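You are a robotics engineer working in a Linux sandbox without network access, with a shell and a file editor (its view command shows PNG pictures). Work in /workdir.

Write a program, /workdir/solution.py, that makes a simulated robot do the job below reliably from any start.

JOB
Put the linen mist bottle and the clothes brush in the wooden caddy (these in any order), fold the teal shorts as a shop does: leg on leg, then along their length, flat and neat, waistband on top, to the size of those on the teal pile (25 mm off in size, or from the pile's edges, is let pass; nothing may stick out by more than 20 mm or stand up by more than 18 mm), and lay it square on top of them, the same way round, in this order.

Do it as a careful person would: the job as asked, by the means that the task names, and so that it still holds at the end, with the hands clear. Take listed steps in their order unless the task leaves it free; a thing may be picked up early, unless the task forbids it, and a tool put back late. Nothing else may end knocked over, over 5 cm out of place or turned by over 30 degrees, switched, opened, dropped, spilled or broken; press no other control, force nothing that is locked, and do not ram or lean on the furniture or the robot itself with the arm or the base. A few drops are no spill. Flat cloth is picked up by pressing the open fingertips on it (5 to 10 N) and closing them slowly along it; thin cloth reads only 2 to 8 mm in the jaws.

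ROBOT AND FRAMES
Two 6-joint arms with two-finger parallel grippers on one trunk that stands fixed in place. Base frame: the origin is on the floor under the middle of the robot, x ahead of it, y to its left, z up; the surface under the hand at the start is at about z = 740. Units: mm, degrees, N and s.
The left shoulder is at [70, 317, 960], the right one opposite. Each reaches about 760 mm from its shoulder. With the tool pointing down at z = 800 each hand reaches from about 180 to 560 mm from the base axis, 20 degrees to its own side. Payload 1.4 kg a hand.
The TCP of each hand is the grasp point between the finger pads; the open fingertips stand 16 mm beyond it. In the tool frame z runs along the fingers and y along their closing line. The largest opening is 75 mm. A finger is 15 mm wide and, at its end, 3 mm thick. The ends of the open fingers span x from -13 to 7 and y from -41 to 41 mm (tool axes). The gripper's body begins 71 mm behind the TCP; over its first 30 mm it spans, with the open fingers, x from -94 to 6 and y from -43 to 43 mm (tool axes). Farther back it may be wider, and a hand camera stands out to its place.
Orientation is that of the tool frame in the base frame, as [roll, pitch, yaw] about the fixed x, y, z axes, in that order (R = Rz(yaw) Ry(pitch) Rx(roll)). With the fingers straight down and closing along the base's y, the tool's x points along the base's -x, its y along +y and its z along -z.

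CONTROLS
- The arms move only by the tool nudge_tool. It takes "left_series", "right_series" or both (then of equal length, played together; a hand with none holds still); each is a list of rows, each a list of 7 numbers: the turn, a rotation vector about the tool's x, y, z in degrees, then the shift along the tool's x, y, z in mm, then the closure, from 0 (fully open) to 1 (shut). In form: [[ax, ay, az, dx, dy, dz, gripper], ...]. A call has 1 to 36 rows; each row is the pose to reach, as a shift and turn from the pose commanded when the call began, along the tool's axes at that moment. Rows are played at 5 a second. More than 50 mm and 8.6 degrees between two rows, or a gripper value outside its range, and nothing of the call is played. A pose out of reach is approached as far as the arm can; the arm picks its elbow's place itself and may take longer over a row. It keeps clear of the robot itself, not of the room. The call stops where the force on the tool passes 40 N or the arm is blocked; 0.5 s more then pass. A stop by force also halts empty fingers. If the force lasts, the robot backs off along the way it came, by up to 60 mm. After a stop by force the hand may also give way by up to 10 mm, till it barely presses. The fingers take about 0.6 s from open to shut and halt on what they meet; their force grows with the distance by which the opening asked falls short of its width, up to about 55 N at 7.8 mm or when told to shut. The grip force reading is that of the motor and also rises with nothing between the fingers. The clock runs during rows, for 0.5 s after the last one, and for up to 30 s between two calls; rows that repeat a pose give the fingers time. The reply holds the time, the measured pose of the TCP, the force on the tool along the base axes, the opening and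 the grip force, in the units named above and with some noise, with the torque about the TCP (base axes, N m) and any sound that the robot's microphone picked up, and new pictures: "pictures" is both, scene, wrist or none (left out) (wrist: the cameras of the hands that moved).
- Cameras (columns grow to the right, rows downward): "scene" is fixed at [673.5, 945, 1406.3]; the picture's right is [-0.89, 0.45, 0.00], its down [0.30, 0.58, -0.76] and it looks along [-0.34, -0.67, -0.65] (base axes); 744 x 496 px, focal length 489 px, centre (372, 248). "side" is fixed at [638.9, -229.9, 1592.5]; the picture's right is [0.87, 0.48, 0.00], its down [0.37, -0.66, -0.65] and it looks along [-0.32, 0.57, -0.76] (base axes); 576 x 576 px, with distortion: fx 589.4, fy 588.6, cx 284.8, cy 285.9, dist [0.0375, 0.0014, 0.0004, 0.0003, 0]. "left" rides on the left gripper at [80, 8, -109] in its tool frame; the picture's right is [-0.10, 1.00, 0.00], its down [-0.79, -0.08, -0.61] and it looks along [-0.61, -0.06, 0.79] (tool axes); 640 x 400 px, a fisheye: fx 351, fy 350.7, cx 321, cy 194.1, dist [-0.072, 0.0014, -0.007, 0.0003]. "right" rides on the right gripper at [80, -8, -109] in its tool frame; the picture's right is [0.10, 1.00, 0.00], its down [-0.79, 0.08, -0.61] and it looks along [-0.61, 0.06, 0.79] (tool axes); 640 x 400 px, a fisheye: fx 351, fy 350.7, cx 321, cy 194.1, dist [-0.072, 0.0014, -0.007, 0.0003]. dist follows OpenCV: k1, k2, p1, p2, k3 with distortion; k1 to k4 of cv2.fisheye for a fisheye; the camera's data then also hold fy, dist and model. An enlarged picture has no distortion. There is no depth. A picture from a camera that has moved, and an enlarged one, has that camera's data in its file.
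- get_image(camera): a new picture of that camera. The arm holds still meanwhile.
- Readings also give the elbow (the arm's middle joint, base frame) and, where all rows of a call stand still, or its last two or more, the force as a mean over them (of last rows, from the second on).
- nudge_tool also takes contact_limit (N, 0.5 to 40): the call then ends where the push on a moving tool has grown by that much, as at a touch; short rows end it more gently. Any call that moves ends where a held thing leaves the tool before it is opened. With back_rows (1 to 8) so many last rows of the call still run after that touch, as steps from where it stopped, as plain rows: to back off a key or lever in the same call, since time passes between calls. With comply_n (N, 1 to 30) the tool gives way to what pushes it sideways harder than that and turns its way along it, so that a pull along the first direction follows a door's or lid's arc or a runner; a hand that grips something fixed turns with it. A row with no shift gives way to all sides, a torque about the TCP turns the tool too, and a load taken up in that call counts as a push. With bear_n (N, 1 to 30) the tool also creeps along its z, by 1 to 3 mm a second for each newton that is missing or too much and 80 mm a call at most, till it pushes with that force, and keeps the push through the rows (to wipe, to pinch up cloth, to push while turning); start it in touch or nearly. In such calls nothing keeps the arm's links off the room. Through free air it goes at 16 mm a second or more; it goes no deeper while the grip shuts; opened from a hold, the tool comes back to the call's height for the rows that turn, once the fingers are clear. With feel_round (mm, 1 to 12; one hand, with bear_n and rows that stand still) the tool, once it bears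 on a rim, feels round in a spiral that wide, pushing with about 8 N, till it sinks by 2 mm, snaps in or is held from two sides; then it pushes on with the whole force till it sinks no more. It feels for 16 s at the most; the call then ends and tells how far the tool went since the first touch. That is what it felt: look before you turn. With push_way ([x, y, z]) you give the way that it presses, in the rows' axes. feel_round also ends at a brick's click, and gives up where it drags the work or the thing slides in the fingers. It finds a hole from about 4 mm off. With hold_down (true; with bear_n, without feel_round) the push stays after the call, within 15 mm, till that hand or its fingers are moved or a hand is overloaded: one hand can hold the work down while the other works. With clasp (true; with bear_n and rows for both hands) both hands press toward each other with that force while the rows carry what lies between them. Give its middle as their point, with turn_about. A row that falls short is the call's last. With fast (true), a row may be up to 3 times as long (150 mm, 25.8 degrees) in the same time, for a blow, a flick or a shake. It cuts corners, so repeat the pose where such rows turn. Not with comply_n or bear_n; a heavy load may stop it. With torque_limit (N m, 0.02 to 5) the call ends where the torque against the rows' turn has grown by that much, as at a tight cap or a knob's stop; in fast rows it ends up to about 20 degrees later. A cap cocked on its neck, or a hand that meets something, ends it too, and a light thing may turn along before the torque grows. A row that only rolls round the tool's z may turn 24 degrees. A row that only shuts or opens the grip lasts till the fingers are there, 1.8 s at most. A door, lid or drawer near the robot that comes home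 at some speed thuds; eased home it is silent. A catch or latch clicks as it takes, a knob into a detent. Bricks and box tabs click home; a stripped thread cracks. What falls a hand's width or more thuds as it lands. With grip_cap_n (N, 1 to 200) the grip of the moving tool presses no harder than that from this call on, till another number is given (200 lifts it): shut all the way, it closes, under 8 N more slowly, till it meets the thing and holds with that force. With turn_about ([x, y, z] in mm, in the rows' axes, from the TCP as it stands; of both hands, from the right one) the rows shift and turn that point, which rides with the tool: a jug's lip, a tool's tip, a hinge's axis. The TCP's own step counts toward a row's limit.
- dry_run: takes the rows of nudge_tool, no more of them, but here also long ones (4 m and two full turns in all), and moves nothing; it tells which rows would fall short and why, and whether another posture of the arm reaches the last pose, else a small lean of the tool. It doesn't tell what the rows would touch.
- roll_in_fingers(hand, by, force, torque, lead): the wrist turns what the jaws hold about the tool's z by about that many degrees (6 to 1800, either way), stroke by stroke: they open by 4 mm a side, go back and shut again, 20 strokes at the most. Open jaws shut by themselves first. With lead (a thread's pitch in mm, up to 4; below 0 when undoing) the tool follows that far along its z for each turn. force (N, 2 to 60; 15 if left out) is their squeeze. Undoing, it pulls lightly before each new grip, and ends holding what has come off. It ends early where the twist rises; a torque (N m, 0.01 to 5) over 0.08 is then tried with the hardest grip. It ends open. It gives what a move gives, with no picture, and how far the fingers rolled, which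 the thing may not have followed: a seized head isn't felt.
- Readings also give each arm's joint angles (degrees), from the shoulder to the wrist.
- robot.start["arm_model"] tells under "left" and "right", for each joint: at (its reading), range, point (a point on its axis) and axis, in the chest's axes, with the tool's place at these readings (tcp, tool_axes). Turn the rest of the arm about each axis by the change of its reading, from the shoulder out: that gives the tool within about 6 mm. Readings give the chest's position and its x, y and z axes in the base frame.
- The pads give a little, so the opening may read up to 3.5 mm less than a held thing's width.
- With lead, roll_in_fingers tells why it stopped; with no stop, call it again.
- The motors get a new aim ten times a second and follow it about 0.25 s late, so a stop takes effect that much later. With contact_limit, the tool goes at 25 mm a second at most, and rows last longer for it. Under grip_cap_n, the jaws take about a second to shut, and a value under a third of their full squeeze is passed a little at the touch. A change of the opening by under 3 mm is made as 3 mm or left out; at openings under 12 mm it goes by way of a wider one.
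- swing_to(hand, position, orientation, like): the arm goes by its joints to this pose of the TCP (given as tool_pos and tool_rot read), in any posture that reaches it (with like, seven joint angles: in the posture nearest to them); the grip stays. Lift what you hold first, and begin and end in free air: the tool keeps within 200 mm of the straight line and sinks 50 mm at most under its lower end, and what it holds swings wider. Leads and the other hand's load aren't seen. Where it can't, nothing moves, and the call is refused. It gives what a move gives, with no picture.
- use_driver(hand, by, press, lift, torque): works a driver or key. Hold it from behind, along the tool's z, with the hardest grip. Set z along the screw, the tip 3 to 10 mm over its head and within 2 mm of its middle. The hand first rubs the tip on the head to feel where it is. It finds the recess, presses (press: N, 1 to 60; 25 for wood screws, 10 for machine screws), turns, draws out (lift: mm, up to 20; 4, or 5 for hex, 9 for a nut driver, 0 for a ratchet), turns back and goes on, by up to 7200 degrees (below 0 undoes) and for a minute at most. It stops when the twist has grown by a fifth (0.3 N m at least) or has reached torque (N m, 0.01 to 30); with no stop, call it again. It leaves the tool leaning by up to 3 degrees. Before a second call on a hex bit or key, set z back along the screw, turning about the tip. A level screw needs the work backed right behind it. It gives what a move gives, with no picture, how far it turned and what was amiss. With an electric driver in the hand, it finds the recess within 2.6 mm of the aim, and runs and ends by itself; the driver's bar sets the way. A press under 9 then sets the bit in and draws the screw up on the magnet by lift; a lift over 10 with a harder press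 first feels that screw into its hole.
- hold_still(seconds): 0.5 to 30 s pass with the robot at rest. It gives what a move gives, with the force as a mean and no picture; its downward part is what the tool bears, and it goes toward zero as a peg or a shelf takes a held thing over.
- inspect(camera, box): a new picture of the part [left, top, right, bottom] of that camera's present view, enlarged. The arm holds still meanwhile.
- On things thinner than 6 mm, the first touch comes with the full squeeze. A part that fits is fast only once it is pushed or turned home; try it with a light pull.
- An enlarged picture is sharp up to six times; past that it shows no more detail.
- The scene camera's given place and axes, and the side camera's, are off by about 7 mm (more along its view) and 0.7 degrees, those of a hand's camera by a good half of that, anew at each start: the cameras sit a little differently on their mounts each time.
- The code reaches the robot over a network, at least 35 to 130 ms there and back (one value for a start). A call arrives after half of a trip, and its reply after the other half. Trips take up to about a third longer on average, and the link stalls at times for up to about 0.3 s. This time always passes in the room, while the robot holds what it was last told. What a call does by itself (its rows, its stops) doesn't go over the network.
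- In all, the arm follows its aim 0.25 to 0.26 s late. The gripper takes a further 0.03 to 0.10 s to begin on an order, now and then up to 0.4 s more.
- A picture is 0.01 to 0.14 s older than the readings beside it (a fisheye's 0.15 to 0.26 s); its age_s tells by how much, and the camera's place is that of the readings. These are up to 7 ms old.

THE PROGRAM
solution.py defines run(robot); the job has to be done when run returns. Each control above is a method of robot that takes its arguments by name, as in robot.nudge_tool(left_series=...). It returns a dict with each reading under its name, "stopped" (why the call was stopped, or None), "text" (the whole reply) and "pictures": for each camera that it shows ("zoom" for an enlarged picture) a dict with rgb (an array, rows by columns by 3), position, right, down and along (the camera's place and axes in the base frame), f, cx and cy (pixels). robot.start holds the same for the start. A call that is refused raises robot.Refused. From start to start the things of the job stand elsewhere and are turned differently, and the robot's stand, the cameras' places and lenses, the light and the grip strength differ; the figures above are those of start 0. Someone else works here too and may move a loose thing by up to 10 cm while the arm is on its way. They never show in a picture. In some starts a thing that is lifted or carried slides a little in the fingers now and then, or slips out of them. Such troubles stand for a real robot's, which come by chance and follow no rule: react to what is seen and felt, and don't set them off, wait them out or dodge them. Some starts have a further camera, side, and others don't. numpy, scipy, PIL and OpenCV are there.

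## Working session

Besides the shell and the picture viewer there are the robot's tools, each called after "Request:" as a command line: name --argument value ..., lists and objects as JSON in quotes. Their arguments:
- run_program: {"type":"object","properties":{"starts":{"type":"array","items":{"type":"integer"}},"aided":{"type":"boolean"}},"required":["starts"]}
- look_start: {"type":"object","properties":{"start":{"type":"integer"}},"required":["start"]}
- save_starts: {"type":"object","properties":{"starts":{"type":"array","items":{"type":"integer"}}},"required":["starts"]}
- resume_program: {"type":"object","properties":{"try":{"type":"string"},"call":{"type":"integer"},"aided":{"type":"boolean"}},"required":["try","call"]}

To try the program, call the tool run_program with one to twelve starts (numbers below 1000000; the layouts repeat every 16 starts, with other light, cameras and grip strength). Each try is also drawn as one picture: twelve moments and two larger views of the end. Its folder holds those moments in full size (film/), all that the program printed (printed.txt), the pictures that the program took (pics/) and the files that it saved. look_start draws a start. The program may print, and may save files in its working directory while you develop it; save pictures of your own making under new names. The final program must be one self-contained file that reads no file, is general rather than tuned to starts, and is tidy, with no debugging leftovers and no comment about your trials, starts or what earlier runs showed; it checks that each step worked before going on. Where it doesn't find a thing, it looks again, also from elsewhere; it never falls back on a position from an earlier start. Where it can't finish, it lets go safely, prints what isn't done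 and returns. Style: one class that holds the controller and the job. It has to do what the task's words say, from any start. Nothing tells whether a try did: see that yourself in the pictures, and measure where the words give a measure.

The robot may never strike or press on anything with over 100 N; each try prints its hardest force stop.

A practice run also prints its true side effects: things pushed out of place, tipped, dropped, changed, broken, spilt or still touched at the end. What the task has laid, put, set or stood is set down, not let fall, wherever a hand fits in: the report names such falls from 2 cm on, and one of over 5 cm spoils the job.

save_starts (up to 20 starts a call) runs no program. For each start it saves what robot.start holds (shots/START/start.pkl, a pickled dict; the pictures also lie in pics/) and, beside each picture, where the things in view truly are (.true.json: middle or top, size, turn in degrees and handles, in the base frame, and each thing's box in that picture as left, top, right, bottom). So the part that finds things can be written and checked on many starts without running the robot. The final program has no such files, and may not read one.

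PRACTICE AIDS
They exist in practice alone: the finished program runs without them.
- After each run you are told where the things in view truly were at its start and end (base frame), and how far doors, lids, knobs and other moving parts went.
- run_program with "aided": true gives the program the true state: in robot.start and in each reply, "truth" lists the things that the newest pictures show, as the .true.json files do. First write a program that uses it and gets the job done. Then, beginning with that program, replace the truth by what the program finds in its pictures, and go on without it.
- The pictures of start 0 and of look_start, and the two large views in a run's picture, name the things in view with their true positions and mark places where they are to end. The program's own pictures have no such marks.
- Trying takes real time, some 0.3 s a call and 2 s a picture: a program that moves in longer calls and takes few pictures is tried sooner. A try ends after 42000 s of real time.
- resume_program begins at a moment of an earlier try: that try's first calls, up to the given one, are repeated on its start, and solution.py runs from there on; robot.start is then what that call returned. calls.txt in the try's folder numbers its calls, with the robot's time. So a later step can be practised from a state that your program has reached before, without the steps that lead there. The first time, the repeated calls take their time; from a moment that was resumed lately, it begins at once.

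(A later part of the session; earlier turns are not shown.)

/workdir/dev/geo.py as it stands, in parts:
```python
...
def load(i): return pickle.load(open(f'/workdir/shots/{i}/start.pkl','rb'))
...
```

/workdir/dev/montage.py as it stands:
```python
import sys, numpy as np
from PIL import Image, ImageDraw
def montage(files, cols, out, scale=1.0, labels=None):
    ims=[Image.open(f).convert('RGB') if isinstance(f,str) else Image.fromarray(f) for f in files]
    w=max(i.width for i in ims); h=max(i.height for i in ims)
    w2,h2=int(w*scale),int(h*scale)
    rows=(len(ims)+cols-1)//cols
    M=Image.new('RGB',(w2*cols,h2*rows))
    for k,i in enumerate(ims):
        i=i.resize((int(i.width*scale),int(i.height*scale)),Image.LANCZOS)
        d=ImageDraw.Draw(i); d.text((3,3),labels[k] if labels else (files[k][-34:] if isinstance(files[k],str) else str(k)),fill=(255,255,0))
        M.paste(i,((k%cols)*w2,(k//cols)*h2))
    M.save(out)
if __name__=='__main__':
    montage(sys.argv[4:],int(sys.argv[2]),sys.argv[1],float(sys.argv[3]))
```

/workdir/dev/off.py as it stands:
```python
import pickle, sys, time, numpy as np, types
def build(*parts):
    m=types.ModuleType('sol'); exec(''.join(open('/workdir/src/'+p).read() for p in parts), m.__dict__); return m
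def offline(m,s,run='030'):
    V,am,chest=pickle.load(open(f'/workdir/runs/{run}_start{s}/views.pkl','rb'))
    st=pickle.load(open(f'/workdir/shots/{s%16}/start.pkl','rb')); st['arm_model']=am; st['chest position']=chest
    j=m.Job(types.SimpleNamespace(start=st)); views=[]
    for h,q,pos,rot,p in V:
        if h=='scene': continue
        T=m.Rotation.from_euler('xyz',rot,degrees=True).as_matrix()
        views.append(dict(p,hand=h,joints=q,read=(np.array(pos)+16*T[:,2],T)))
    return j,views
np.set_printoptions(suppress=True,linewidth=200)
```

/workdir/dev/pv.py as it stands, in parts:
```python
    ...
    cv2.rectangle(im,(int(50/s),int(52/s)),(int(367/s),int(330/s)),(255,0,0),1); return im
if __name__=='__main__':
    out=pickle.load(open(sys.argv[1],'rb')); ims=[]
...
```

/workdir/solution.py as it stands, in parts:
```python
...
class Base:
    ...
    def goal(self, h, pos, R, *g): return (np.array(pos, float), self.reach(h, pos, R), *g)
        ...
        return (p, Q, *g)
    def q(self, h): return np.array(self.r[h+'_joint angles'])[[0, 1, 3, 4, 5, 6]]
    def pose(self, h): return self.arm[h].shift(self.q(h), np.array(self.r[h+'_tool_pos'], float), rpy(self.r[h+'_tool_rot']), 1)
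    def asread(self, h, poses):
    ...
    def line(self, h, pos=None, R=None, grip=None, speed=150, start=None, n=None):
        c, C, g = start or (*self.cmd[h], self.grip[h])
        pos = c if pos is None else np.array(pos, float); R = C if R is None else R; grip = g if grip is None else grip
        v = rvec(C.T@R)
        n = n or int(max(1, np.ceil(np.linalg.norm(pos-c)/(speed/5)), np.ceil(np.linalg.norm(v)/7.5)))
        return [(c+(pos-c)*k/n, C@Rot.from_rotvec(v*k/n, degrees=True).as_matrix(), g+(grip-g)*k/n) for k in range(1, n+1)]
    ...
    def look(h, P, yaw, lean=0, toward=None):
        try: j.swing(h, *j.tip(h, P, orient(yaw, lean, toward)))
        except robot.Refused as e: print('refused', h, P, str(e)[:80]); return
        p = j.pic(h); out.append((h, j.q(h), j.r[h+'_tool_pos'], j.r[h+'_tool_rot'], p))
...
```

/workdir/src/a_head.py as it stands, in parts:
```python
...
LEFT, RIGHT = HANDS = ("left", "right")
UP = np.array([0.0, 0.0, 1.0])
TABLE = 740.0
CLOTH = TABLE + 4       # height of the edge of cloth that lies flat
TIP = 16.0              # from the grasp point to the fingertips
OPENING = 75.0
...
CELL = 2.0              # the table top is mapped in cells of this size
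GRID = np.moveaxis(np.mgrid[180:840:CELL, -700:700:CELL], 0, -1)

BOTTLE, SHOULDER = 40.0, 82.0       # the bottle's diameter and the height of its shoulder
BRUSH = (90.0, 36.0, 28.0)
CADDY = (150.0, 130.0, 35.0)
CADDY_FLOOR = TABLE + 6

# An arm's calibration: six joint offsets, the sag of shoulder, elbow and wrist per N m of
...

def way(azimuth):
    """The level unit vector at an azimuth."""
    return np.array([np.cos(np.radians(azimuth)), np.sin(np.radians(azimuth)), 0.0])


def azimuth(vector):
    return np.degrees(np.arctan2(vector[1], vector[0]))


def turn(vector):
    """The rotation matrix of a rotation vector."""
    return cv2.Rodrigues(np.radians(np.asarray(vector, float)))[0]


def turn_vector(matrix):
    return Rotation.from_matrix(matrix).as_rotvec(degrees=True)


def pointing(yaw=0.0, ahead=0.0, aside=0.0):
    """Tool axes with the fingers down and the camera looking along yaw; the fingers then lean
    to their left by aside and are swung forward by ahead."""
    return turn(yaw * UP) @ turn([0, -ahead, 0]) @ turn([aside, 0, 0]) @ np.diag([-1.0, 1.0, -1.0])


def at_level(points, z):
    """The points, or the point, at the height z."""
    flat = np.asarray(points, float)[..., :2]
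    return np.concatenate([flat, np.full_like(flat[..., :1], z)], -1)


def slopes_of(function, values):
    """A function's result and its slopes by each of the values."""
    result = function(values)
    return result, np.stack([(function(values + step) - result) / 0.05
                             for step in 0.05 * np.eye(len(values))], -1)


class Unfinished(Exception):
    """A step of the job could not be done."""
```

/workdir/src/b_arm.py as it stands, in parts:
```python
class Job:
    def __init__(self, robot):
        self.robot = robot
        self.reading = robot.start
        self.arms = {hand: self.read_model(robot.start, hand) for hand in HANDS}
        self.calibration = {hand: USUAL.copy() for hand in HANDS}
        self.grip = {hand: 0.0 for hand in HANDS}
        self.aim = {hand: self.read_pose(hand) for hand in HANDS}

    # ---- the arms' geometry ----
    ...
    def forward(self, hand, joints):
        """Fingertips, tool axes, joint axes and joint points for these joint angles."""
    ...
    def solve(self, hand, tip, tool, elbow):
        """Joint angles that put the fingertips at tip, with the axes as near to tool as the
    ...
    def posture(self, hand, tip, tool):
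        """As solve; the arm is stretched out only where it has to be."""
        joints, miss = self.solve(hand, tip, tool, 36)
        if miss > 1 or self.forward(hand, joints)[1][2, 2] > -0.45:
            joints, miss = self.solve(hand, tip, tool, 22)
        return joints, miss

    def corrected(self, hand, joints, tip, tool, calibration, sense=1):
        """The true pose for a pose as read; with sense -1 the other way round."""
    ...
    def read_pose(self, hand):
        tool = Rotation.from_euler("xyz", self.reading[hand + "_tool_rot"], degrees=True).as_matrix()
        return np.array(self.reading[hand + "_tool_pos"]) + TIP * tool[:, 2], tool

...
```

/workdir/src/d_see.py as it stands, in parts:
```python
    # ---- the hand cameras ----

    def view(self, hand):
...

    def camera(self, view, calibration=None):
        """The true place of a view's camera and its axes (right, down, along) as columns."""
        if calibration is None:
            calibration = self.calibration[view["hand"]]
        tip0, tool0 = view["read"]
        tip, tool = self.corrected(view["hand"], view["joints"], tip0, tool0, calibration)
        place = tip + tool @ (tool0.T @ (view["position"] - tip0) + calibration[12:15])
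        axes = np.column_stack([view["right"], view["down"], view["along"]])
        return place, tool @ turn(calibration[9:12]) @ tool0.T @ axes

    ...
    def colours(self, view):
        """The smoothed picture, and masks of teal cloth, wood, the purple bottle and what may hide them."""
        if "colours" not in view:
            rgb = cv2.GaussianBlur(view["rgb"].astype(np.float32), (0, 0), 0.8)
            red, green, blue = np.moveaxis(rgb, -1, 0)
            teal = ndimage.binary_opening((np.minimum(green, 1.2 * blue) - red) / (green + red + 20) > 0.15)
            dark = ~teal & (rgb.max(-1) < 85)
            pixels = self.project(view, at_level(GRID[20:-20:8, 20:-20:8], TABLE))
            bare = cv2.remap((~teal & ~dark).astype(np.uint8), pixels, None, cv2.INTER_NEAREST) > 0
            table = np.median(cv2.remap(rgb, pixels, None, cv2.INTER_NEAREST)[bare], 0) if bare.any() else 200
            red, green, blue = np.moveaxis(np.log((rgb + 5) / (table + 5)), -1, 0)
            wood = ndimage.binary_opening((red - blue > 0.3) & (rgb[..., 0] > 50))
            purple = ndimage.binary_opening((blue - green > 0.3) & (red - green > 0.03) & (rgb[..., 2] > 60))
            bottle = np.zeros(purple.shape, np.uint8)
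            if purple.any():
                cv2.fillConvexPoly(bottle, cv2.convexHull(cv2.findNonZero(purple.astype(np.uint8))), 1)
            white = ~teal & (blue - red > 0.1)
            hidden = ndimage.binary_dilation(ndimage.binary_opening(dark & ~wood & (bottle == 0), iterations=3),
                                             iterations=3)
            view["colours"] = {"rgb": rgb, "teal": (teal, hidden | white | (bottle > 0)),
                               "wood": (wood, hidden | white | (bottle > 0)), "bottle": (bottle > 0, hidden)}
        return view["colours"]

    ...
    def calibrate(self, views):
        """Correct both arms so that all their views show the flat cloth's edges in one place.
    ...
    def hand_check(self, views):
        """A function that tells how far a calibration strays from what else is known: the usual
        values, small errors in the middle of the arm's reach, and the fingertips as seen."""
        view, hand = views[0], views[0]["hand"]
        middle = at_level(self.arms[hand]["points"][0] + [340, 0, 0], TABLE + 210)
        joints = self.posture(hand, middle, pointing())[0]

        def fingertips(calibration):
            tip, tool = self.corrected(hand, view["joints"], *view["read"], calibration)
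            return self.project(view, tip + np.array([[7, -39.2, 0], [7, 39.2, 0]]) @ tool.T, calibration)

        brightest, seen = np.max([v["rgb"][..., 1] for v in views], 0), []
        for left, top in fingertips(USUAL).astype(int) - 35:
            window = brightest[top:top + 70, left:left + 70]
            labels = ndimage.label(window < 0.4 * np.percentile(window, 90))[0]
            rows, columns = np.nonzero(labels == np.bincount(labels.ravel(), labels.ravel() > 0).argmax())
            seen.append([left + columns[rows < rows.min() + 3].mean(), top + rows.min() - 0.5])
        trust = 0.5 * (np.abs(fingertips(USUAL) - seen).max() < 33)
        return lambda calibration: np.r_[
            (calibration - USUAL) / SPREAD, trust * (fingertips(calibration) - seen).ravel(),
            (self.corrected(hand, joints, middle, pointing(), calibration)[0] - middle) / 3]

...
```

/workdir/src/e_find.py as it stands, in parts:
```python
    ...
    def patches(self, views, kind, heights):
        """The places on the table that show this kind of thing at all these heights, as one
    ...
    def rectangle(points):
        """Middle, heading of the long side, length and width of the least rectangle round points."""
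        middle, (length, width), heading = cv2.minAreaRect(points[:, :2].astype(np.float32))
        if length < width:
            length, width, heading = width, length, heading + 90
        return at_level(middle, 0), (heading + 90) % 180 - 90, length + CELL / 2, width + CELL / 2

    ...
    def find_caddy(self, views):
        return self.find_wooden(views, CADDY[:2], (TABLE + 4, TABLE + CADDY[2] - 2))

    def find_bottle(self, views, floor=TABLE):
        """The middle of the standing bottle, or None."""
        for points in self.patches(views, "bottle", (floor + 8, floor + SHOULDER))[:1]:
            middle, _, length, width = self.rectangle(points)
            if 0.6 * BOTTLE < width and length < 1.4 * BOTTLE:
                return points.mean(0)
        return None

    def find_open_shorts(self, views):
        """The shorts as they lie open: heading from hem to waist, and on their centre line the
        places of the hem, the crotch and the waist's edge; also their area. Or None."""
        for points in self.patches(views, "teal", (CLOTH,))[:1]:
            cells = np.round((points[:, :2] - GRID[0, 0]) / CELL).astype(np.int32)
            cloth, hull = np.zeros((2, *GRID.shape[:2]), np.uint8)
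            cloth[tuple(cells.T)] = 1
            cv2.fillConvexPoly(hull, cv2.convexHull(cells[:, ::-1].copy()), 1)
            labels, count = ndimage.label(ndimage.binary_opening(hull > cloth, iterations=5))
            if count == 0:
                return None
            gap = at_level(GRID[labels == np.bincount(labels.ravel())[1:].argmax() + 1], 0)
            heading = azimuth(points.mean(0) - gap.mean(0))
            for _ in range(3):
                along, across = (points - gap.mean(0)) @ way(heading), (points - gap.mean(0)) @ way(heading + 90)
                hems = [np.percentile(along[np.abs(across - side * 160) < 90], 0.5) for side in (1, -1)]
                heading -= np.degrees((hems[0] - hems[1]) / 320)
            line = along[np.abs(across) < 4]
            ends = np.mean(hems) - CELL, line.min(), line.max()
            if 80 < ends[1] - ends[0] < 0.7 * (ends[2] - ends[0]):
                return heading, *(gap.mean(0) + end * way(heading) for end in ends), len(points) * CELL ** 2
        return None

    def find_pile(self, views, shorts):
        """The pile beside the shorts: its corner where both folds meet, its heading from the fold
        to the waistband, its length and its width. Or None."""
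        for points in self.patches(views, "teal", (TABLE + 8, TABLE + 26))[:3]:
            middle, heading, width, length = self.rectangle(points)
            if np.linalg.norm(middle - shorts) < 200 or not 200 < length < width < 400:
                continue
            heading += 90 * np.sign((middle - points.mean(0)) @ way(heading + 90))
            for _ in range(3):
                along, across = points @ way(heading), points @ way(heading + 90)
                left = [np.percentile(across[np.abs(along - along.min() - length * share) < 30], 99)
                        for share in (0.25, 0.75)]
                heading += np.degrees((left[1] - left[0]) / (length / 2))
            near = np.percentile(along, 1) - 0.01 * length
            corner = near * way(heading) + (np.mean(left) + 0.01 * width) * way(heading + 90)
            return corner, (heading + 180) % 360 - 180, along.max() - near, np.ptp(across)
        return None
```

View /workdir/dev/m2.png

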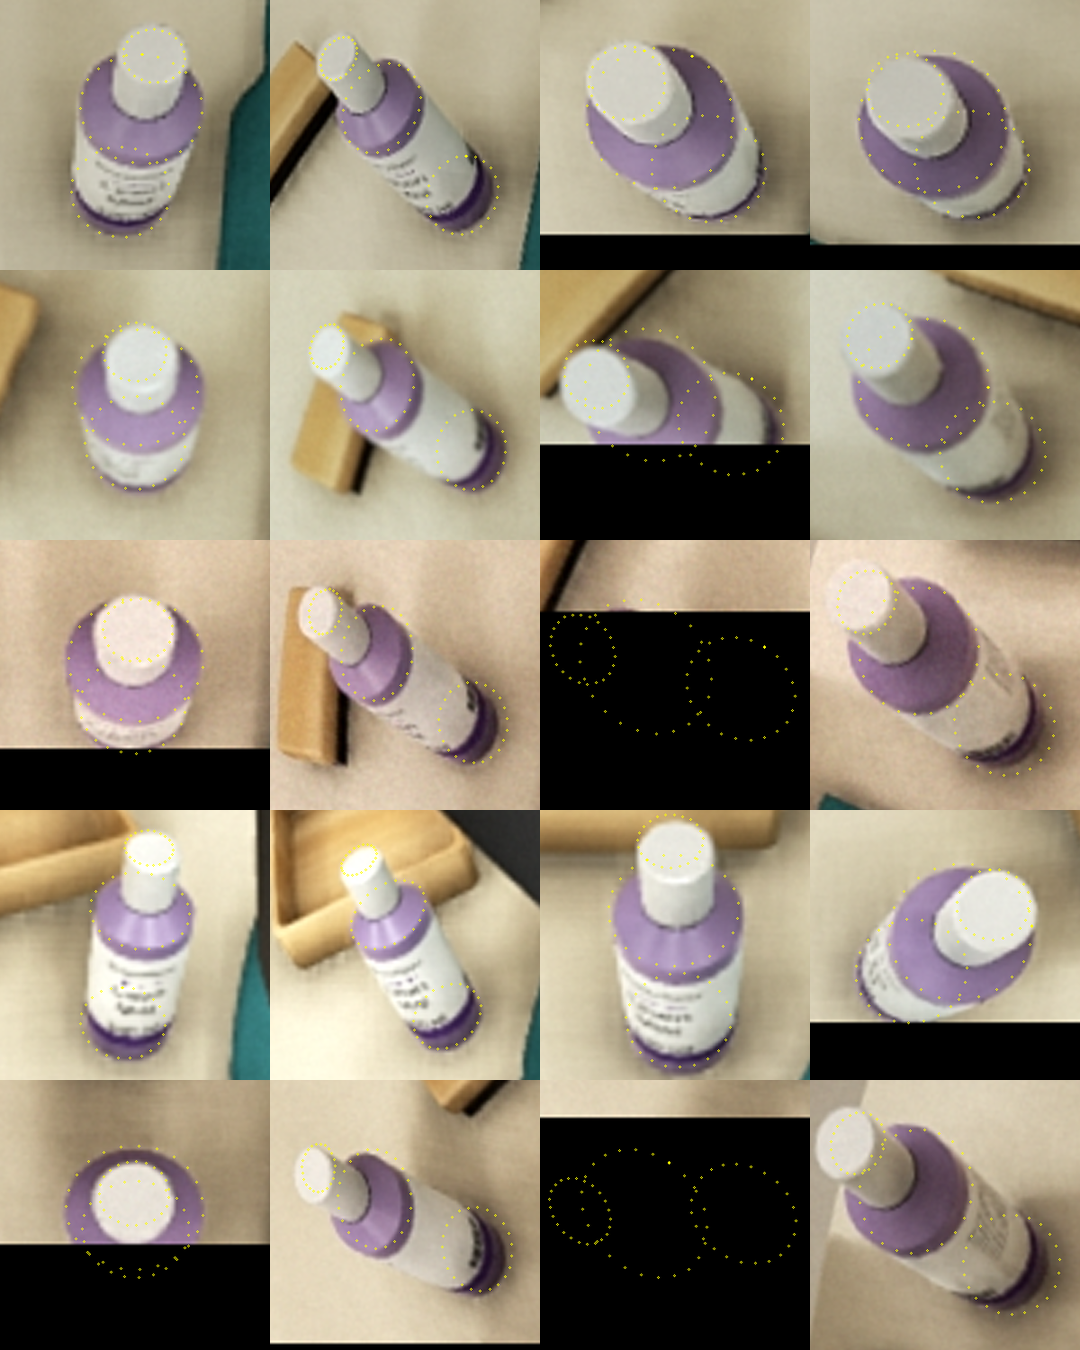

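```bash
cd /workdir; python3 - <<'E'
s=open('src/d_see.py').read()
s=s.replace("""                cv2.fillConvexPoly(bottle, cv2.convexHull(cv2.findNonZero(purple.astype(np.uint8))), 1)
""","""                cv2.fillConvexPoly(bottle, cv2.convexHull(cv2.findNonZero(largest(purple).astype(np.uint8))), 1)
""")
s=s.replace("""            labels = ndimage.label(window < 0.4 * np.percentile(window, 90))[0]
            rows, columns = np.nonzero(labels == np.bincount(labels.ravel(), labels.ravel() > 0).argmax())
""","""            rows, columns = np.nonzero(largest(window < 0.4 * np.percentile(window, 90)))
""")
s=s.replace("the purple bottle and","the bottle's shoulder and")
open('src/d_see.py','w').write(s)
s=open('src/a_head.py').read()
s=s.replace('''def slopes_of(''','''def largest(mask):
    """The largest connected part of a mask; all of it, if there is none."""
    labels = ndimage.label(mask)[0]
    return labels == np.bincount(labels.ravel(), labels.ravel() > 0).argmax()


def slopes_of(''')
s=s.replace("40.0, 82.0 ","40.0, 78.0 ")
open('src/a_head.py','w').write(s)
s=open('src/e_find.py').read()
s=s.replace("""(floor + 8, floor + SHOULDER))[:1]:
            middle, _, length, width = self.rectangle(points)
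            if 0.6 * BOTTLE < width and length < 1.4 * BOTTLE:
                return points.mean(0)""","""(floor + SHOULDER - 4, floor + SHOULDER + 4))[:1]:
            middle, diameter = cv2.minEnclosingCircle(points[:, :2].astype(np.float32))
            if abs(2 * diameter - BOTTLE) < 8 and len(points) * CELL ** 2 > 0.45 * BOTTLE ** 2:
                return at_level(middle, 0)""").replace("middle, diameter =","middle, radius =").replace("2 * diameter","2 * radius")
s=s.replace("""            labels, count = ndimage.label(ndimage.binary_opening(hull > cloth, iterations=5))
            if count == 0:
                return None
            gap = at_level(GRID[labels == np.bincount(labels.ravel())[1:].argmax() + 1], 0)
""","""            gaps = ndimage.binary_opening(hull > cloth, iterations=5)
            if not gaps.any():
                return None
            gap = at_level(GRID[largest(gaps)], 0)
""")
open('src/e_find.py','w').write(s)
E
cd dev; python3 t6.py | grep bottle
```

```text
   bottle  [ 1.5 -0.5] [ 0.2 -0.2] [ 0.1 -1.9] [ 0.8 -1.3]
   bottle  [-2. -2.] None [-2.5 -0.5] [-2.1 -1.5]
   bottle  [-0.6 -3.2] None [-1.5 -3.4] [-2. -3.]
   bottle  [-0.9  0.7] None [-4.4  1.6] [-2.  1.]
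   bottle  [-0.6 -2.8] [-2.1 -2.3] [ 0.9 -1.6] [-0.9 -1.8]
   bottle  [3. 1.] [2.8 2. ] [1. 1.] [2.2 1.3]
   bottle  None None [-6.   0.3] None
   bottle  [-2.  -1.7] [-6. -1.] [-3. -1.] [-3.8 -1.1]
```

```bash
cd /workdir; df -h . | tail -1
python3 - <<'E'
s=open('src/a_head.py').read()
s=s.replace('''def largest(mask):''','''def between(stations, step):
    """The stations after the first, each {hand: (tip, tool, grip)}, with as many more on the
    straight lines between them as keep every move within step and the turn that a row allows."""
    rows = []
    for last, new in zip(stations, stations[1:]):
        moves = {hand: (tip - last[hand][0], turn_vector(last[hand][1].T @ tool), grip - last[hand][2])
                 for hand, (tip, tool, grip) in new.items()}
        count = max(int(max(np.linalg.norm(shift) / step, np.linalg.norm(spin) / 8)) + 1
                    for shift, spin, _ in moves.values())
        rows += [{hand: (last[hand][0] + share * shift, last[hand][1] @ turn(share * spin),
                         last[hand][2] + share * closing) for hand, (shift, spin, closing) in moves.items()}
                 for share in np.arange(1, count + 1) / count]
    return rows


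def nearest_heading(heading, to, period):
    """Of the headings that differ from one by whole periods, the one nearest to another."""
    return to + (heading - to + period / 2) % period - period / 2


def largest(mask):''')
s=s.replace('''        self.grip = {hand: 0.0 for hand in HANDS}
        self.aim = {hand: self.read_pose(hand) for hand in HANDS}
''','''        self.goal = {hand: (*self.pose(hand), 0.0) for hand in HANDS}           # the true pose that is wanted
        self.ordered = {hand: (*self.read_pose(hand), 0.0) for hand in HANDS}   # the pose asked of the robot
''')
s=s.replace('''class Unfinished(''','''class Unfinished(''')
s=s.replace('''

def way(azimuth):''','''
# Where the hands look from: fingertips, yaw and forward swing. Each hand's first place is its rest.
REST = {LEFT: ((260, 470, 1000), 10, 0), RIGHT: ((290, -380, 1000), 0, 0)}
SURVEY = {LEFT: [REST[LEFT], ((270, 230, 980), 0, 0), ((400, 230, 1000), 0, 15), ((420, 290, 960), -90, 0),
                 ((360, 20, 930), 60, 0), ((470, 120, 860), -60, 0)],
          RIGHT: [((420, -170, 960), 90, 0), ((370, -80, 1000), 10, 15), ((270, -30, 980), 0, 0),
                  ((330, 80, 900), 70, 0), ((450, 0, 860), -30, 0)]}
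OVER_SHORTS = {LEFT: SURVEY[LEFT][1:3], RIGHT: SURVEY[RIGHT][:3]}
OVER_PILE = [REST[RIGHT], ((450, -280, 960), -80, 0), ((400, -450, 960), 70, 0)]
OVER_THINGS = [REST[LEFT], ((400, 480, 960), 100, 0), ((380, 400, 980), 30, 0), ((270, 330, 1000), 30, 0),
               ((330, 600, 980), -40, 0)]


def way(azimuth):''').replace(" Each hand's first place is its rest.","")
open('src/a_head.py','w').write(s)
E
cat > src/c_move.py <<'E'

    # ---- moving ----

    def take(self, reply):
        self.reading = reply

    def gap(self, hand):
        return self.reading[hand + "_finger_gap"]

    def joints_for(self, hand, tip, tool):
        """The joint readings at which the fingertips truly are at tip, with axes near to tool."""
        joints = self.posture(hand, tip, tool)[0]
        return self.posture(hand, *self.corrected(hand, joints, tip, tool, self.calibration[hand], -1))[0]

    def follow(self, stations, speed=200, **options):
        """Move on straight lines through stations, each {hand: (tip, tool, grip)}.
        Tells whether the hands got to the last one."""
        rows = [{hand: (*self.forward(hand, self.joints_for(hand, tip, tool))[:2], grip)
                 for hand, (tip, tool, grip) in station.items()}
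                for station in between([self.goal, *stations], speed / 5)]
        rows = between([self.ordered, *rows], 47)
        for chunk in (rows[first:first + 36] for first in range(0, len(rows), 36)):
            series = {hand + "_series": [self.row(hand, *row[hand]) for row in chunk] for hand in chunk[0]}
            self.take(self.robot.nudge_tool(**series, **options))
            self.ordered.update(chunk[-1])
            if self.reading["stopped"] or any("out of reach" in key for key in self.reading):
                for hand, (_, _, grip) in chunk[-1].items():
                    self.ordered[hand] = (*self.read_pose(hand), grip)
                    self.goal[hand] = (*self.pose(hand), grip)
                return False
        self.goal.update(stations[-1])
        return True

    def row(self, hand, tip, tool, grip):
        """A pose as a row of nudge_tool."""
        last_tip, last_tool, _ = self.ordered[hand]
        shift = tip - last_tip - TIP * (tool - last_tool)[:, 2]
        return np.r_[turn_vector(last_tool.T @ tool), last_tool.T @ shift, np.clip(grip, 0, 1)].tolist()

    def move(self, hand, tip=None, tool=None, grip=None, **options):
        """Move one hand; what is left out stays as it is."""
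        station = (old if new is None else new for old, new in zip(self.goal[hand], (tip, tool, grip)))
        return self.follow([{hand: tuple(station)}], **options)

    def swing(self, hand, tip, tool):
        """Take a hand through free air by its joints, or else on a straight line."""
        tip, grip = np.array(tip, float), self.goal[hand][2]
        joints = self.joints_for(hand, tip, tool)
        read_tip, read_tool = self.forward(hand, joints)[:2]
        try:
            self.take(self.robot.swing_to(
                hand=hand, position=(read_tip - TIP * read_tool[:, 2]).tolist(), like=np.insert(joints, 2, 0).tolist(),
                orientation=Rotation.from_matrix(read_tool).as_euler("xyz", degrees=True).tolist()))
        except self.robot.Refused:
            return self.move(hand, tip, tool)
        if self.reading["stopped"]:
            self.goal[hand], self.ordered[hand] = (*self.pose(hand), grip), (*self.read_pose(hand), grip)
            return False
        self.goal[hand], self.ordered[hand] = (tip, tool, grip), (read_tip, read_tool, grip)
        return True

    def rest(self, hand):
        tip, yaw, ahead = REST[hand]
        if np.linalg.norm(self.goal[hand][0] - tip) > 1:
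            self.swing(hand, tip, pointing(yaw, ahead))

    def reckon(self, hand, shift):
        """Take note that the robot has shifted a hand's aim by itself."""
        for poses in (self.goal, self.ordered):
            poses[hand] = (poses[hand][0] + shift, *poses[hand][1:])

    def catch_up(self):
        """In free air the hands come to rest near their aims; this tells where those really are."""
        for hand in HANDS:
            off = self.read_pose(hand)[0] - self.ordered[hand][0]
            if np.linalg.norm(off) > 3.5:
                self.reckon(hand, off)

    def press(self, hand, force):
        """Bear straight down with the fingertips."""
        down = -self.ordered[hand][1].T @ UP
        done = self.follow([{hand: self.goal[hand]}] * 9, bear_n=force, push_way=down.tolist())
        if done:
            self.reckon(hand, UP * (self.read_pose(hand)[0][2] - self.ordered[hand][0][2] - 3))

    def pinch(self, hand, sweep=0):
        """Press the open fingertips on cloth and close them slowly along it. With sweep 1 the
        finger on the left stays where it is, with -1 that on the right."""
        self.press(hand, 8)
        tip, tool, first = self.goal[hand]
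        across = at_level(tool[:, 1], 0)
        for _ in range(3):
            now = 1 - self.gap(hand) / OPENING
            grips = np.linspace(now, 0.84, int(max(0.84 - now, 0) * OPENING / 6) + 2)[1:]
            # Rows that only close wait for the fingers, so each of them also moves the hand a little.
            stations = [{hand: (tip + (sweep * across * OPENING / 2 * (grip - first) if sweep
                                       else np.cross(across, UP) * (count % 2)), tool, grip)}
                        for count, grip in enumerate(grips)]
            if now > 0.79 or self.follow(stations):
                break
        self.move(hand, grip=1)
E
python3 - <<'E'
s=open('/workdir/src/d_see.py').read()
s=s.replace('''    def camera(self, view, calibration=None):''','''    def look(self, hand, tip, yaw, ahead):
        """A view from a lookout."""
        if np.linalg.norm(self.goal[hand][0] - tip) > 1:
            self.swing(hand, tip, pointing(yaw, ahead))
        return self.view(hand)

    def look_round(self, lookouts):
        """Views from the lookouts of one hand after the other, while the other hand rests."""
        views = []
        for hand, places in lookouts.items():
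            self.rest(RIGHT if hand == LEFT else LEFT)
            views += [self.look(hand, *place) for place in places]
        return views

    def camera(self, view, calibration=None):''')
s=s.replace("    # ---- the hand cameras ----","\n    # ---- the hand cameras ----")
open('/workdir/src/d_see.py','w').write(s)
s=open('/workdir/src/e_find.py').read()
s=s.replace("                return at_level(middle, 0)\n","                return at_level(middle, 0), 0\n").replace('''"""The middle of the standing bottle, or None."""''','''"""The middle of the standing bottle, and a heading of 0; or None."""''')
s=s.replace('''    def find_pile(''','''    def find_halved_shorts(self, views):
        """The shorts as they lie leg on leg: the corner where the fold meets the waist, the
        fold's heading towards it, and the cloth's points as (below the waist, right of the fold)."""
        for points in self.patches(views, "teal", (CLOTH + 3,))[:1]:
            heading = 0
            for _ in range(4):
                along, across = points @ way(heading), points @ way(heading + 90)
                left = [np.percentile(across[np.abs(along.max() - along - below) < 30], 99.5) for below in (70, 240)]
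                heading += np.degrees((left[0] - left[1]) / 170)
            waist = np.percentile(along[across > left[0] - 150], 99.5)
            corner = waist * way(heading) + np.mean(left) * way(heading + 90)
            return corner, heading, np.column_stack([waist - along, np.mean(left) - across])
        return None

    def find_pile(''')
open('/workdir/src/e_find.py','w').write(s)
E
cat > src/f_things.py <<'E'

    # ---- the bottle and the brush ----

    def seek(self, find):
        """Look for a thing from one lookout after the other. Returns what find does."""
        views = []
        for lookout in OVER_THINGS:
            views.append(self.look(LEFT, *lookout))
            found = find(views[-1:]) or len(views) > 1 and find(views)
            if found:
                return found
        return None

    def bearing(self, point):
        """The azimuth at which the left arm reaches for a point."""
        return azimuth(point - self.arms[LEFT]["points"][0])

    def room_in(self, caddy, thing):
        """Where in the caddy a thing goes, and the heading of the hand that puts it there: the
        bottle in a far corner, the brush along the other side."""
        middle, heading = caddy
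        yaw = nearest_heading(heading, self.bearing(middle), 90)
        along, across = np.array(CADDY[:2])[::1 if round((yaw - heading) / 90) % 2 == 0 else -1] / 2 - CADDY_WALL
        if thing == "bottle":
            place = middle + (along - BOTTLE / 2 - 11) * way(yaw) + (across - BOTTLE / 2 - 11) * way(yaw + 90)
            return place, self.bearing(place)
        return middle - (along - BRUSH[0] / 2 - 12) * way(yaw) - (across - BRUSH[1] / 2 - 16) * way(yaw + 90), yaw

    @staticmethod
    def lies_in(caddy, point):
        return all(abs((point - caddy[0]) @ way(caddy[1] + side)) < size / 2
                   for side, size in zip((0, 90), CADDY))

    def pick_up(self, thing, found, find, height, width):
        """Take hold of a thing at this height, after a last look from close by. Tells whether it is held."""
        for _ in range(3):
            middle, heading = found
            yaw = self.bearing(middle) if thing == "bottle" else nearest_heading(heading, self.bearing(middle) - 20, 180)
            tool = pointing(yaw, CARRY_LEAN)
            tip = at_level(middle, height) + TIP * tool[:, 2]
            self.swing(LEFT, at_level(tip - 80 * tool[:, 2], TABLE + 190), tool)
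            self.move(LEFT, tip - 80 * tool[:, 2], grip=0)
            again = find([self.view(LEFT)])
            if again and np.linalg.norm(again[0] - middle) < 10:
                if self.move(LEFT, tip, speed=100):
                    self.move(LEFT, grip=1, grip_cap_n=30)
                    if abs(self.gap(LEFT) - width) < 7:
                        return True
                self.let_go(0)
                return False
            self.move(LEFT, at_level(self.goal[LEFT][0], TABLE + 190))
            found = again or self.seek(find)
            if not found:
                break
        return False

    def let_go(self, grip):
        """Open the left hand this far and draw it back and up."""
        self.move(LEFT, grip=grip, grip_cap_n=200)
        self.move(LEFT, self.goal[LEFT][0] - 90 * self.goal[LEFT][1][:, 2])
        self.move(LEFT, at_level(self.goal[LEFT][0], TABLE + 190), grip=0)

    def set_down(self, thing, caddy, height, width):
        """Carry the held thing to its room in the caddy and set it down. Tells whether that went well."""
        def over(lift, back=0):
            place, yaw = self.room_in(caddy, thing)
            tool = pointing(yaw, CARRY_LEAN)
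            return {LEFT: (at_level(place - back * way(yaw), height + lift) + TIP * tool[:, 2], tool, 1)}

        clear = CADDY[2] + 13
        self.move(LEFT, self.goal[LEFT][0] + clear * UP, speed=120)
        for _ in range(3):
            self.follow([over(clear, 130)], speed=150)
            again = self.find_caddy([self.view(LEFT)])
            if not again or np.linalg.norm(again[0] - caddy[0]) < 12:
                break
            caddy = again
        if self.gap(LEFT) > width - 10 and self.follow([over(clear)], speed=120):
            self.follow([over(CADDY_FLOOR - TABLE - 6)], speed=40, contact_limit=6)
        held = self.gap(LEFT) > width - 10
        self.let_go(1 - (width + 12) / OPENING)
        return held

    def stow(self, thing, find, height, width):
        """Put a thing in the caddy; it is held at this height, where it has this width."""
        put = False
        for _ in range(5):
            found, caddy = self.seek(find), self.seek(self.find_caddy)
            if caddy and (self.lies_in(caddy, found[0]) if found else put):
                return
            if not (found and caddy):
                break
            put = self.pick_up(thing, found, find, height, width) and self.set_down(thing, caddy, height, width)
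        raise Unfinished(f"the {thing} is not in the caddy")
E
cat > src/g_fold.py <<'E'

    # ---- the shorts ----

    def fold_leg_on_leg(self, shorts):
        """Take the shorts by their centre line, let both legs hang together and lay them down."""
        heading, hem, crotch, waist, _ = shorts
        ahead, left = way(heading), way(heading + 90)

        # The left hand lifts the crotch, which stands the inner edges of both legs face to face.
        self.rest(RIGHT)
        self.swing(LEFT, at_level(crotch + 23 * ahead, TABLE + 75), pointing(heading))
        self.swing(RIGHT, at_level(hem + 62 * ahead - 200 * left, TABLE + 145), pointing(heading))
        self.move(LEFT, at_level(crotch + 23 * ahead, TABLE + 16), grip=0)
        self.pinch(LEFT)
        self.note("crotch")
        seam, slanted = hem + 77 * ahead, pointing(heading, 0, 30)
        self.follow([{LEFT: (at_level(crotch + 53 * ahead - 2 * left, TABLE + 72), pointing(heading, -6, -8), 1),
                      RIGHT: (at_level(seam - 62 * left, TABLE + 106), slanted, 0)}], speed=150)
        self.catch_up()

        # The right hand takes both edges near the hem, the left hand goes on to the waistband.
        self.follow([{RIGHT: (at_level(seam - 17 * left, TABLE + 86), slanted, 0.15)},
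                     {RIGHT: (at_level(seam + 7 * left, TABLE + 26), slanted, 0.15)}], speed=150)
        self.note("ridge", RIGHT)
        self.move(RIGHT, grip=1)
        self.note("seam", RIGHT)
        self.move(LEFT, at_level(crotch + 48 * ahead, TABLE + 29), pointing(heading, -6), speed=150)
        self.move(LEFT, grip=0.6)
        reaching = pointing(heading, 42)
        self.follow([{LEFT: (at_level(crotch + 75 * ahead + 20 * left, TABLE + 144), pointing(heading), 0.25)},
                     {LEFT: (at_level(waist - 62 * ahead, TABLE + 98), reaching, 0.25)},
                     {LEFT: (at_level(waist - 22 * ahead, TABLE + 23), reaching, 0.25)}], speed=170)
        self.pinch(LEFT)
        self.note("waist", LEFT)

        span = np.linalg.norm(waist - hem) - 58

        def held(tip, yaw, roll=30, slack=0):
            return {RIGHT: (tip, pointing(yaw, 0, (30 - roll) / 2), 1),
                    LEFT: (tip + (span - slack) * way(yaw) + 4 * UP, turn(-roll * way(yaw)) @ pointing(yaw, 42), 1)}

        self.follow([held(at_level(seam - 15 * ahead, TABLE + 59), heading, 10, 7)], speed=150)
        self.catch_up()
        start, end = np.array([250, -130, TABLE + 279]), np.array([285, 205, TABLE + 16])
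        self.follow([held(np.array([262, 20, TABLE + 174]), 12), held(start, 25)])
        self.note("hang")
        self.follow([held(at_level(start + share * (end - start), end[2] + (start - end)[2] * (1 - share) ** 1.5),
                          25 - 17 * share) for share in np.linspace(0, 1, 15)[1:]], speed=230)
        self.note("laid")
        self.follow([{hand: (*self.goal[hand][:2], 0.55) for hand in HANDS}])
        self.follow([{hand: (self.goal[hand][0] + [0, 25, 70], self.goal[hand][1], 0.55) for hand in HANDS},
                     {hand: (self.goal[hand][0] + [-10, 25, 140], self.goal[hand][1], 0) for hand in HANDS}])

    def lay_plan(self, pile, span):
        """Where the left fingertips end, the heading at which the shorts are laid down, and
        where the left fingertips are at the end of that stroke."""
        corner, heading, _, _ = pile
        end = corner + P["u"] * way(heading) - P["v"] * way(heading + 90)

        def beyond(tip, yaw):
            start = tip + P["stroke"] * way(yaw)
            tips = {LEFT: start, RIGHT: start - span * way(yaw + 90)}
            return max(np.linalg.norm((tips[hand] - self.arms[hand]["points"][0])[:2]) for hand in HANDS) - P["reach"]

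        for yaw in heading + np.arange(P["least"], P["most"] + 1, 2):
            if beyond(end, yaw) < 0:
                break
        short = next(short for short in range(0, 400, 2) if beyond(end - short * way(yaw), yaw) < 0)
        return end, yaw, end - short * way(yaw)

    def fold_onto_pile(self, halved, pile):
        """Take the shorts by both ends of the cross fold, let the halves hang together, lay them
        down aslant over the pile's corner with the waistband on top, and turn them square."""
        corner, heading, cloth = halved
        ahead, left = way(heading), way(heading + 90)
        below = P["below"]
        width = np.percentile(cloth[np.abs(cloth[:, 0] - below - P["skew"]) < 6, 1], 99)
        edges = {LEFT: corner - below * ahead - 7 * left,
                 RIGHT: corner - (below + P["skew"]) * ahead - (width - 7) * left}
        tools = {LEFT: pointing(heading, 0, -10), RIGHT: pointing(heading, 0, 10)}
        for hand in (RIGHT, LEFT):
            self.swing(hand, at_level(edges[hand], TABLE + 80), tools[hand])
        self.follow([{hand: (at_level(edges[hand], TABLE + 25), tools[hand], 0.33) for hand in HANDS}])
        self.pinch(LEFT, -1)
        self.pinch(RIGHT, 1)
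        self.note("edges")
        tip = self.pose(LEFT)[0]
        span = np.linalg.norm((tip - self.pose(RIGHT)[0])[:2])

        def held(tip, yaw, z, lean=50):
            tip = at_level(tip, z)
            return {LEFT: (tip, pointing(yaw, 0, -lean), 1),
                    RIGHT: (tip - span * way(yaw + 90), pointing(yaw, 10, 17), 1)}

        self.follow([held(tip, heading, TABLE + 80, 35)], speed=150)
        self.catch_up()
        end, yaw, stop = self.lay_plan(pile, span)
        start, high, low = stop + P["stroke"] * way(yaw), P["high"], P["low"]
        print("plan", end.round(), round(pile[1], 1), round(yaw), stop.round(), "span", round(span), "width", round(width))
        self.follow([held(tip + 70 * ahead - 60 * left, heading, TABLE + 240), held(start, yaw, high)])
        self.note("hang2")
        self.follow([held(start + share * (stop - start), yaw, high + share * (low - high))
                     for share in np.linspace(0, 1, 15)[1:]], speed=230)
        self.note("laid2", LEFT, RIGHT)
        last = pile[1] - P["lag"]
        self.follow([held(stop + min(1, 1.3 * share) * (end - stop), yaw + share * (last - yaw), low - 2)
                     for share in np.linspace(0, 1, int((yaw - last) / 3.2) + 2)[1:]])
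        self.follow([held(end, last + share * P["lag"], low - 2) for share in np.linspace(0, 1, 5)[1:]])
        self.note("turned", LEFT, RIGHT)
        ahead, left = way(pile[1]), way(pile[1] + 90)
        self.follow([{hand: (*self.goal[hand][:2], 0.75) for hand in HANDS}])
        ways = {LEFT: (55 * left + 15 * UP, 115 * left + 95 * UP), RIGHT: (30 * UP - 40 * left, 110 * UP - 40 * left)}
        self.follow([{hand: (self.goal[hand][0] + ways[hand][step], self.goal[hand][1], 0.75) for hand in HANDS}
                     for step in (0, 1)], speed=120)
        self.move(LEFT, grip=0)
        self.rest(LEFT)

    def flatten(self, pile):
        """Press the cross fold flat with the shut fingertips."""
        corner, heading, _, _ = pile
        self.move(RIGHT, grip=1)
        for across in (250, 190, 130, 70, 25):
            spot = corner + 40 * way(heading) - across * way(heading + 90)
            self.follow([{RIGHT: (at_level(spot, TABLE + z), pointing(heading), 1)} for z in (95, 55)])
            self.press(RIGHT, 12)
            self.move(RIGHT, at_level(spot, TABLE + 95))
        self.move(RIGHT, at_level(spot, TABLE + 160), grip=0)
E
cat > src/h_run.py <<'E'

    def work(self):
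        views = self.look_round(SURVEY)
        self.calibrate(views)
        self.rest(RIGHT)
        self.stow("bottle", self.find_bottle, TABLE + 72, BOTTLE)
        self.stow("brush", self.find_brush, TABLE + 21, BRUSH[1])
        self.note("stowed")
        shorts = self.find_open_shorts(self.look_round(OVER_SHORTS))
        print("shorts", np.round(np.hstack(shorts)))
        self.fold_leg_on_leg(shorts)
        halved = self.find_halved_shorts(self.look_round(OVER_SHORTS))
        self.note("halved")
        print("halved", halved[0].round(), round(halved[1], 1), halved[2].min(0).round(), halved[2].max(0).round())
        pile = self.find_pile(self.look_round({RIGHT: OVER_PILE}), halved[0])
        print("pile", np.round(np.hstack(pile)))
        self.note("pile")
        self.fold_onto_pile(halved, pile)
        self.move(RIGHT, grip=0)
        self.look_round({RIGHT: OVER_PILE[:1]})
        self.note("released")
        self.swing(RIGHT, at_level(pile[0] - 250 * way(pile[1] + 90), TABLE + 130), pointing(pile[1]))
        self.flatten(pile)
        self.look_round({RIGHT: OVER_PILE})
        self.note("end")
E
python3 - <<'E'
s=open('/workdir/src/a_head.py').read()
s=s.replace("CADDY_FLOOR = TABLE + 6\n","CADDY_FLOOR, CADDY_WALL = TABLE + 6, 8.0\nCARRY_LEAN = 30.0       # the hand that carries these things leans forward by this much\n")
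open('/workdir/src/a_head.py','w').write(s)
E
cat > dev/tail.py <<'E'


import os, pickle, time, traceback, re
np.set_printoptions(suppress=True, linewidth=200)
P = dict(u=38, v=25, stroke=290, reach=725, least=30, most=66, below=268, skew=0, high=1020, low=790, lag=12)


class Dev(Job):
    def __init__(self, robot):
        super().__init__(robot)
        self.w0 = time.time(); self.views = []; self.notes = []; self.truth = {}; self.calls = 0; self.stage = 'start'
        self.take(robot.start); self.calls = 0

    def take(self, reply):
        self.reading = reply; self.calls += 1
        things = reply.get('truth') or []
        if reply.get('pictures'):
            for name in {t['name'] for t in things}: self.truth[name] = [t for t in things if t['name'] == name]
        if reply.get('stopped'): print('  STOP', self.calls, self.stage, reply['stopped'][:60])
        for k in reply:
            if 'out of reach' in k: print('  SHORT', self.calls, self.stage, k[:5], reply[k][:150])

    def view(self, hand):
        v = super().view(hand)
        self.views.append(dict(v, rgb=cv2.imencode('.png', v['rgb'])[1], stage=self.stage, call=self.calls))
        return v

    def note(self, tag, *hands):
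        self.stage = tag
        for h in hands: self.view(h)
        r = self.reading
        self.notes.append(dict(tag=tag, call=self.calls, truth=dict(self.truth), pose={h: self.pose(h) for h in HANDS}, goal=dict(self.goal), ordered=dict(self.ordered), gap={h: self.gap(h) for h in HANDS}, views=len(self.views)))
        print(tag, self.calls, 't', round(r['t']), 'w', round(time.time() - self.w0), *[f"{h[0]}{self.pose(h)[0].round().astype(int)} {self.gap(h)}/{r[h + '_gripper_force']:.0f}" for h in HANDS])

    def save(self):
        pickle.dump(dict(views=self.views, notes=self.notes, cal=self.calibration, P=P, start={k: v for k, v in self.robot.start.items() if k != 'pictures'}), open('log.pkl', 'wb'))


def run(robot):
    print(os.getcwd(), os.environ.get('START'))
    job = Dev(robot)
    try:
        job.work()
    except Exception:
        traceback.print_exc(file=__import__('sys').stdout)
    job.save()
E
cat > dev/mk2.sh <<'E'
#!/bin/bash
cd /workdir; cat src/[a-h]_*.py "${@:-dev/tail.py}" > solution.py; python3 -m py_compile solution.py && wc -l solution.py
E
chmod +x dev/mk2.sh; dev/mk2.sh; sed -n 1,12p runs/030_start0/calls.txt
```

```text
/dev/vda        252G  2.0G   80G   3% /
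874 solution.py
1 1.6 s swing_to
2 1.7 s get_image
3 2.8 s swing_to
4 2.9 s get_image
5 4.3 s swing_to
6 4.4 s get_image
7 5.4 s swing_to
8 5.5 s get_image
9 6.9 s swing_to
10 7.0 s get_image
11 8.9 s swing_to
12 9.0 s get_image
```

```bash
cd /workdir/dev; cat > fake.py <<'E'
import pickle, types, time, sys, numpy as np
from scipy.spatial.transform import Rotation as Rot
m=types.ModuleType('sol'); exec(open('/workdir/solution.py').read(), m.__dict__)
PILES={0:(556,-411,-10),1:(463,-418,10),2:(405,-412,6),3:(581,-428,7),4:(560,-382,14),5:(497,-414,-9),9:(457,-409,12),13:(528,-407,4),14:(564,-398,-18)}
def pile(s):
    c=PILES[s]; return (np.array([c[0],c[1],0])-139*m.way(c[2])+158.5*m.way(c[2]+90),c[2],278,317)
class Fake:
    Refused=KeyError
    def __init__(s):
        s.start=pickle.load(open('/workdir/shots/4/start.pkl','rb')); s.r=dict(s.start); s.r['stopped']=None; s.rows=[]; s.j=None
    def put(s,h,p,R):
        s.r[h+'_tool_pos']=p; s.r[h+'_tool_rot']=Rot.from_matrix(R).as_euler('xyz',degrees=True)
        s.r[h+'_joint angles']=np.insert(s.j.solve(h,p+16*R[:,2],R,15)[0],2,0)
    def swing_to(s,hand,position,orientation,like): s.put(hand,np.array(position),Rot.from_euler('xyz',orientation,degrees=True).as_matrix()); s.r['t']+=1.5; return dict(s.r)
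    def nudge_tool(s,**k):
        for h in m.HANDS:
            if h+'_series' in k:
                a=np.array([[0]*7]+k[h+'_series']); assert len(a)<=37
                assert np.linalg.norm(np.diff(a[:,3:6],axis=0),axis=1).max()<=50,a
                Rs=Rot.from_rotvec(a[:,:3],degrees=True); assert np.degrees((Rs[:-1].inv()*Rs[1:]).magnitude()).max()<8.6
                R=Rot.from_euler('xyz',s.r[h+'_tool_rot'],degrees=True).as_matrix()
                s.put(h,s.r[h+'_tool_pos']+R@a[-1,3:6],R@Rs[-1].as_matrix()); s.r[h+'_finger_gap']=75*(1-a[-1,6]); n=len(a)-1
        s.r['t']+=.5+n/5
        return dict(s.r)
def job():
    f=Fake(); j=m.Dev(f); f.j=j; j.view=lambda h:None; return j
if __name__=='__main__':
    j=job(); A=np.array; t=time.process_time()
    j.fold_leg_on_leg((0,A([216,100,0.]),A([404,100,0.]),A([690,100,0.]),0))
    cloth=A([[a,b] for a in range(0,480,2) for b in range(0,274,2)])
    for s in (2,14):
        j.fold_onto_pile((A([730,266,0.]),0,cloth),pile(s))
    j.flatten(pile(14)); print(time.process_time()-t)
E
python3 fake.py
```

```text
Traceback (most recent call last):
  File "/workdir/dev/fake.py", line 29, in <module>
    j.fold_leg_on_leg((0,A([216,100,0.]),A([404,100,0.]),A([690,100,0.]),0))
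    ~~~~~~~~~~~~~~~~~^^^^^^^^^^^^^^^^^^^^^^^^^^^^^^^^^^^^^^^^^^^^^^^^^^^^^^^
  File "<string>", line 686, in fold_leg_on_leg
  File "<string>", line 265, in rest
AttributeError: 'Dev' object has no attribute 'goal'
```

```bash
cd /workdir; python3 - <<'E'
s=open('src/b_arm.py').read()
s=s.replace('''        self.grip = {hand: 0.0 for hand in HANDS}
        self.aim = {hand: self.read_pose(hand) for hand in HANDS}
''','''        self.goal = {hand: (*self.pose(hand), 0.0) for hand in HANDS}           # the true pose that is wanted
        self.ordered = {hand: (*self.read_pose(hand), 0.0) for hand in HANDS}   # the pose asked of the robot
''')
open('src/b_arm.py','w').write(s)
E
dev/mk2.sh; cd dev; python3 fake.py
```

```text
874 solution.py
crotch 7 t 11 w 0 l[427 100 756] 0.0/0 r[ 278 -100  885] 74.9/0
ridge 9 t 14 w 0 l[457  98 815] 0.0/0 r[293 107 766] 63.75/0
seam 10 t 15 w 0 l[457  98 815] 0.0/0 r[293 107 766] 0.0/0
waist 16 t 25 w 0 l[669 100 766] 0.0/0 r[293 107 766] 0.0/0
hang 18 t 28 w 1 l[ 627   46 1026] 0.0/0 r[ 250 -130 1019] 0.0/0
laid 19 t 31 w 1 l[697 263 763] 0.0/0 r[285 205 756] 0.0/0
edges 30 t 47 w 1 l[462 240 765] 0.0/0 r[462  22 765] 0.0/0
plan [ 291. -290.    0.] 6 36 [ 291. -290.    0.] span 218 width 270
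hang2 32 t 51 w 1 l[ 525 -119 1023] 0.0/0 r[ 654 -296 1023] 0.0/0
laid2 33 t 55 w 2 l[ 291 -290  793] 0.0/0 r[ 419 -467  793] 0.0/0
turned 35 t 59 w 2 l[ 291 -290  791] 0.0/0 r[ 313 -507  791] 0.0/0
edges 48 t 78 w 2 l[462 240 765] 0.0/0 r[462  22 765] 0.0/0
plan [ 509. -240.    0.] -18 48 [ 428. -330.    0.] span 218 width 270
hang2 50 t 84 w 2 l[ 621 -115 1023] 0.0/0 r[ 784 -261 1023] 0.0/0
laid2 51 t 87 w 3 l[ 427 -330  793] 0.0/0 r[ 590 -477  793] 0.0/0
turned 53 t 94 w 3 l[ 509 -240  791] 0.0/0 r[ 442 -448  791] 0.0/0
3.770043877
```

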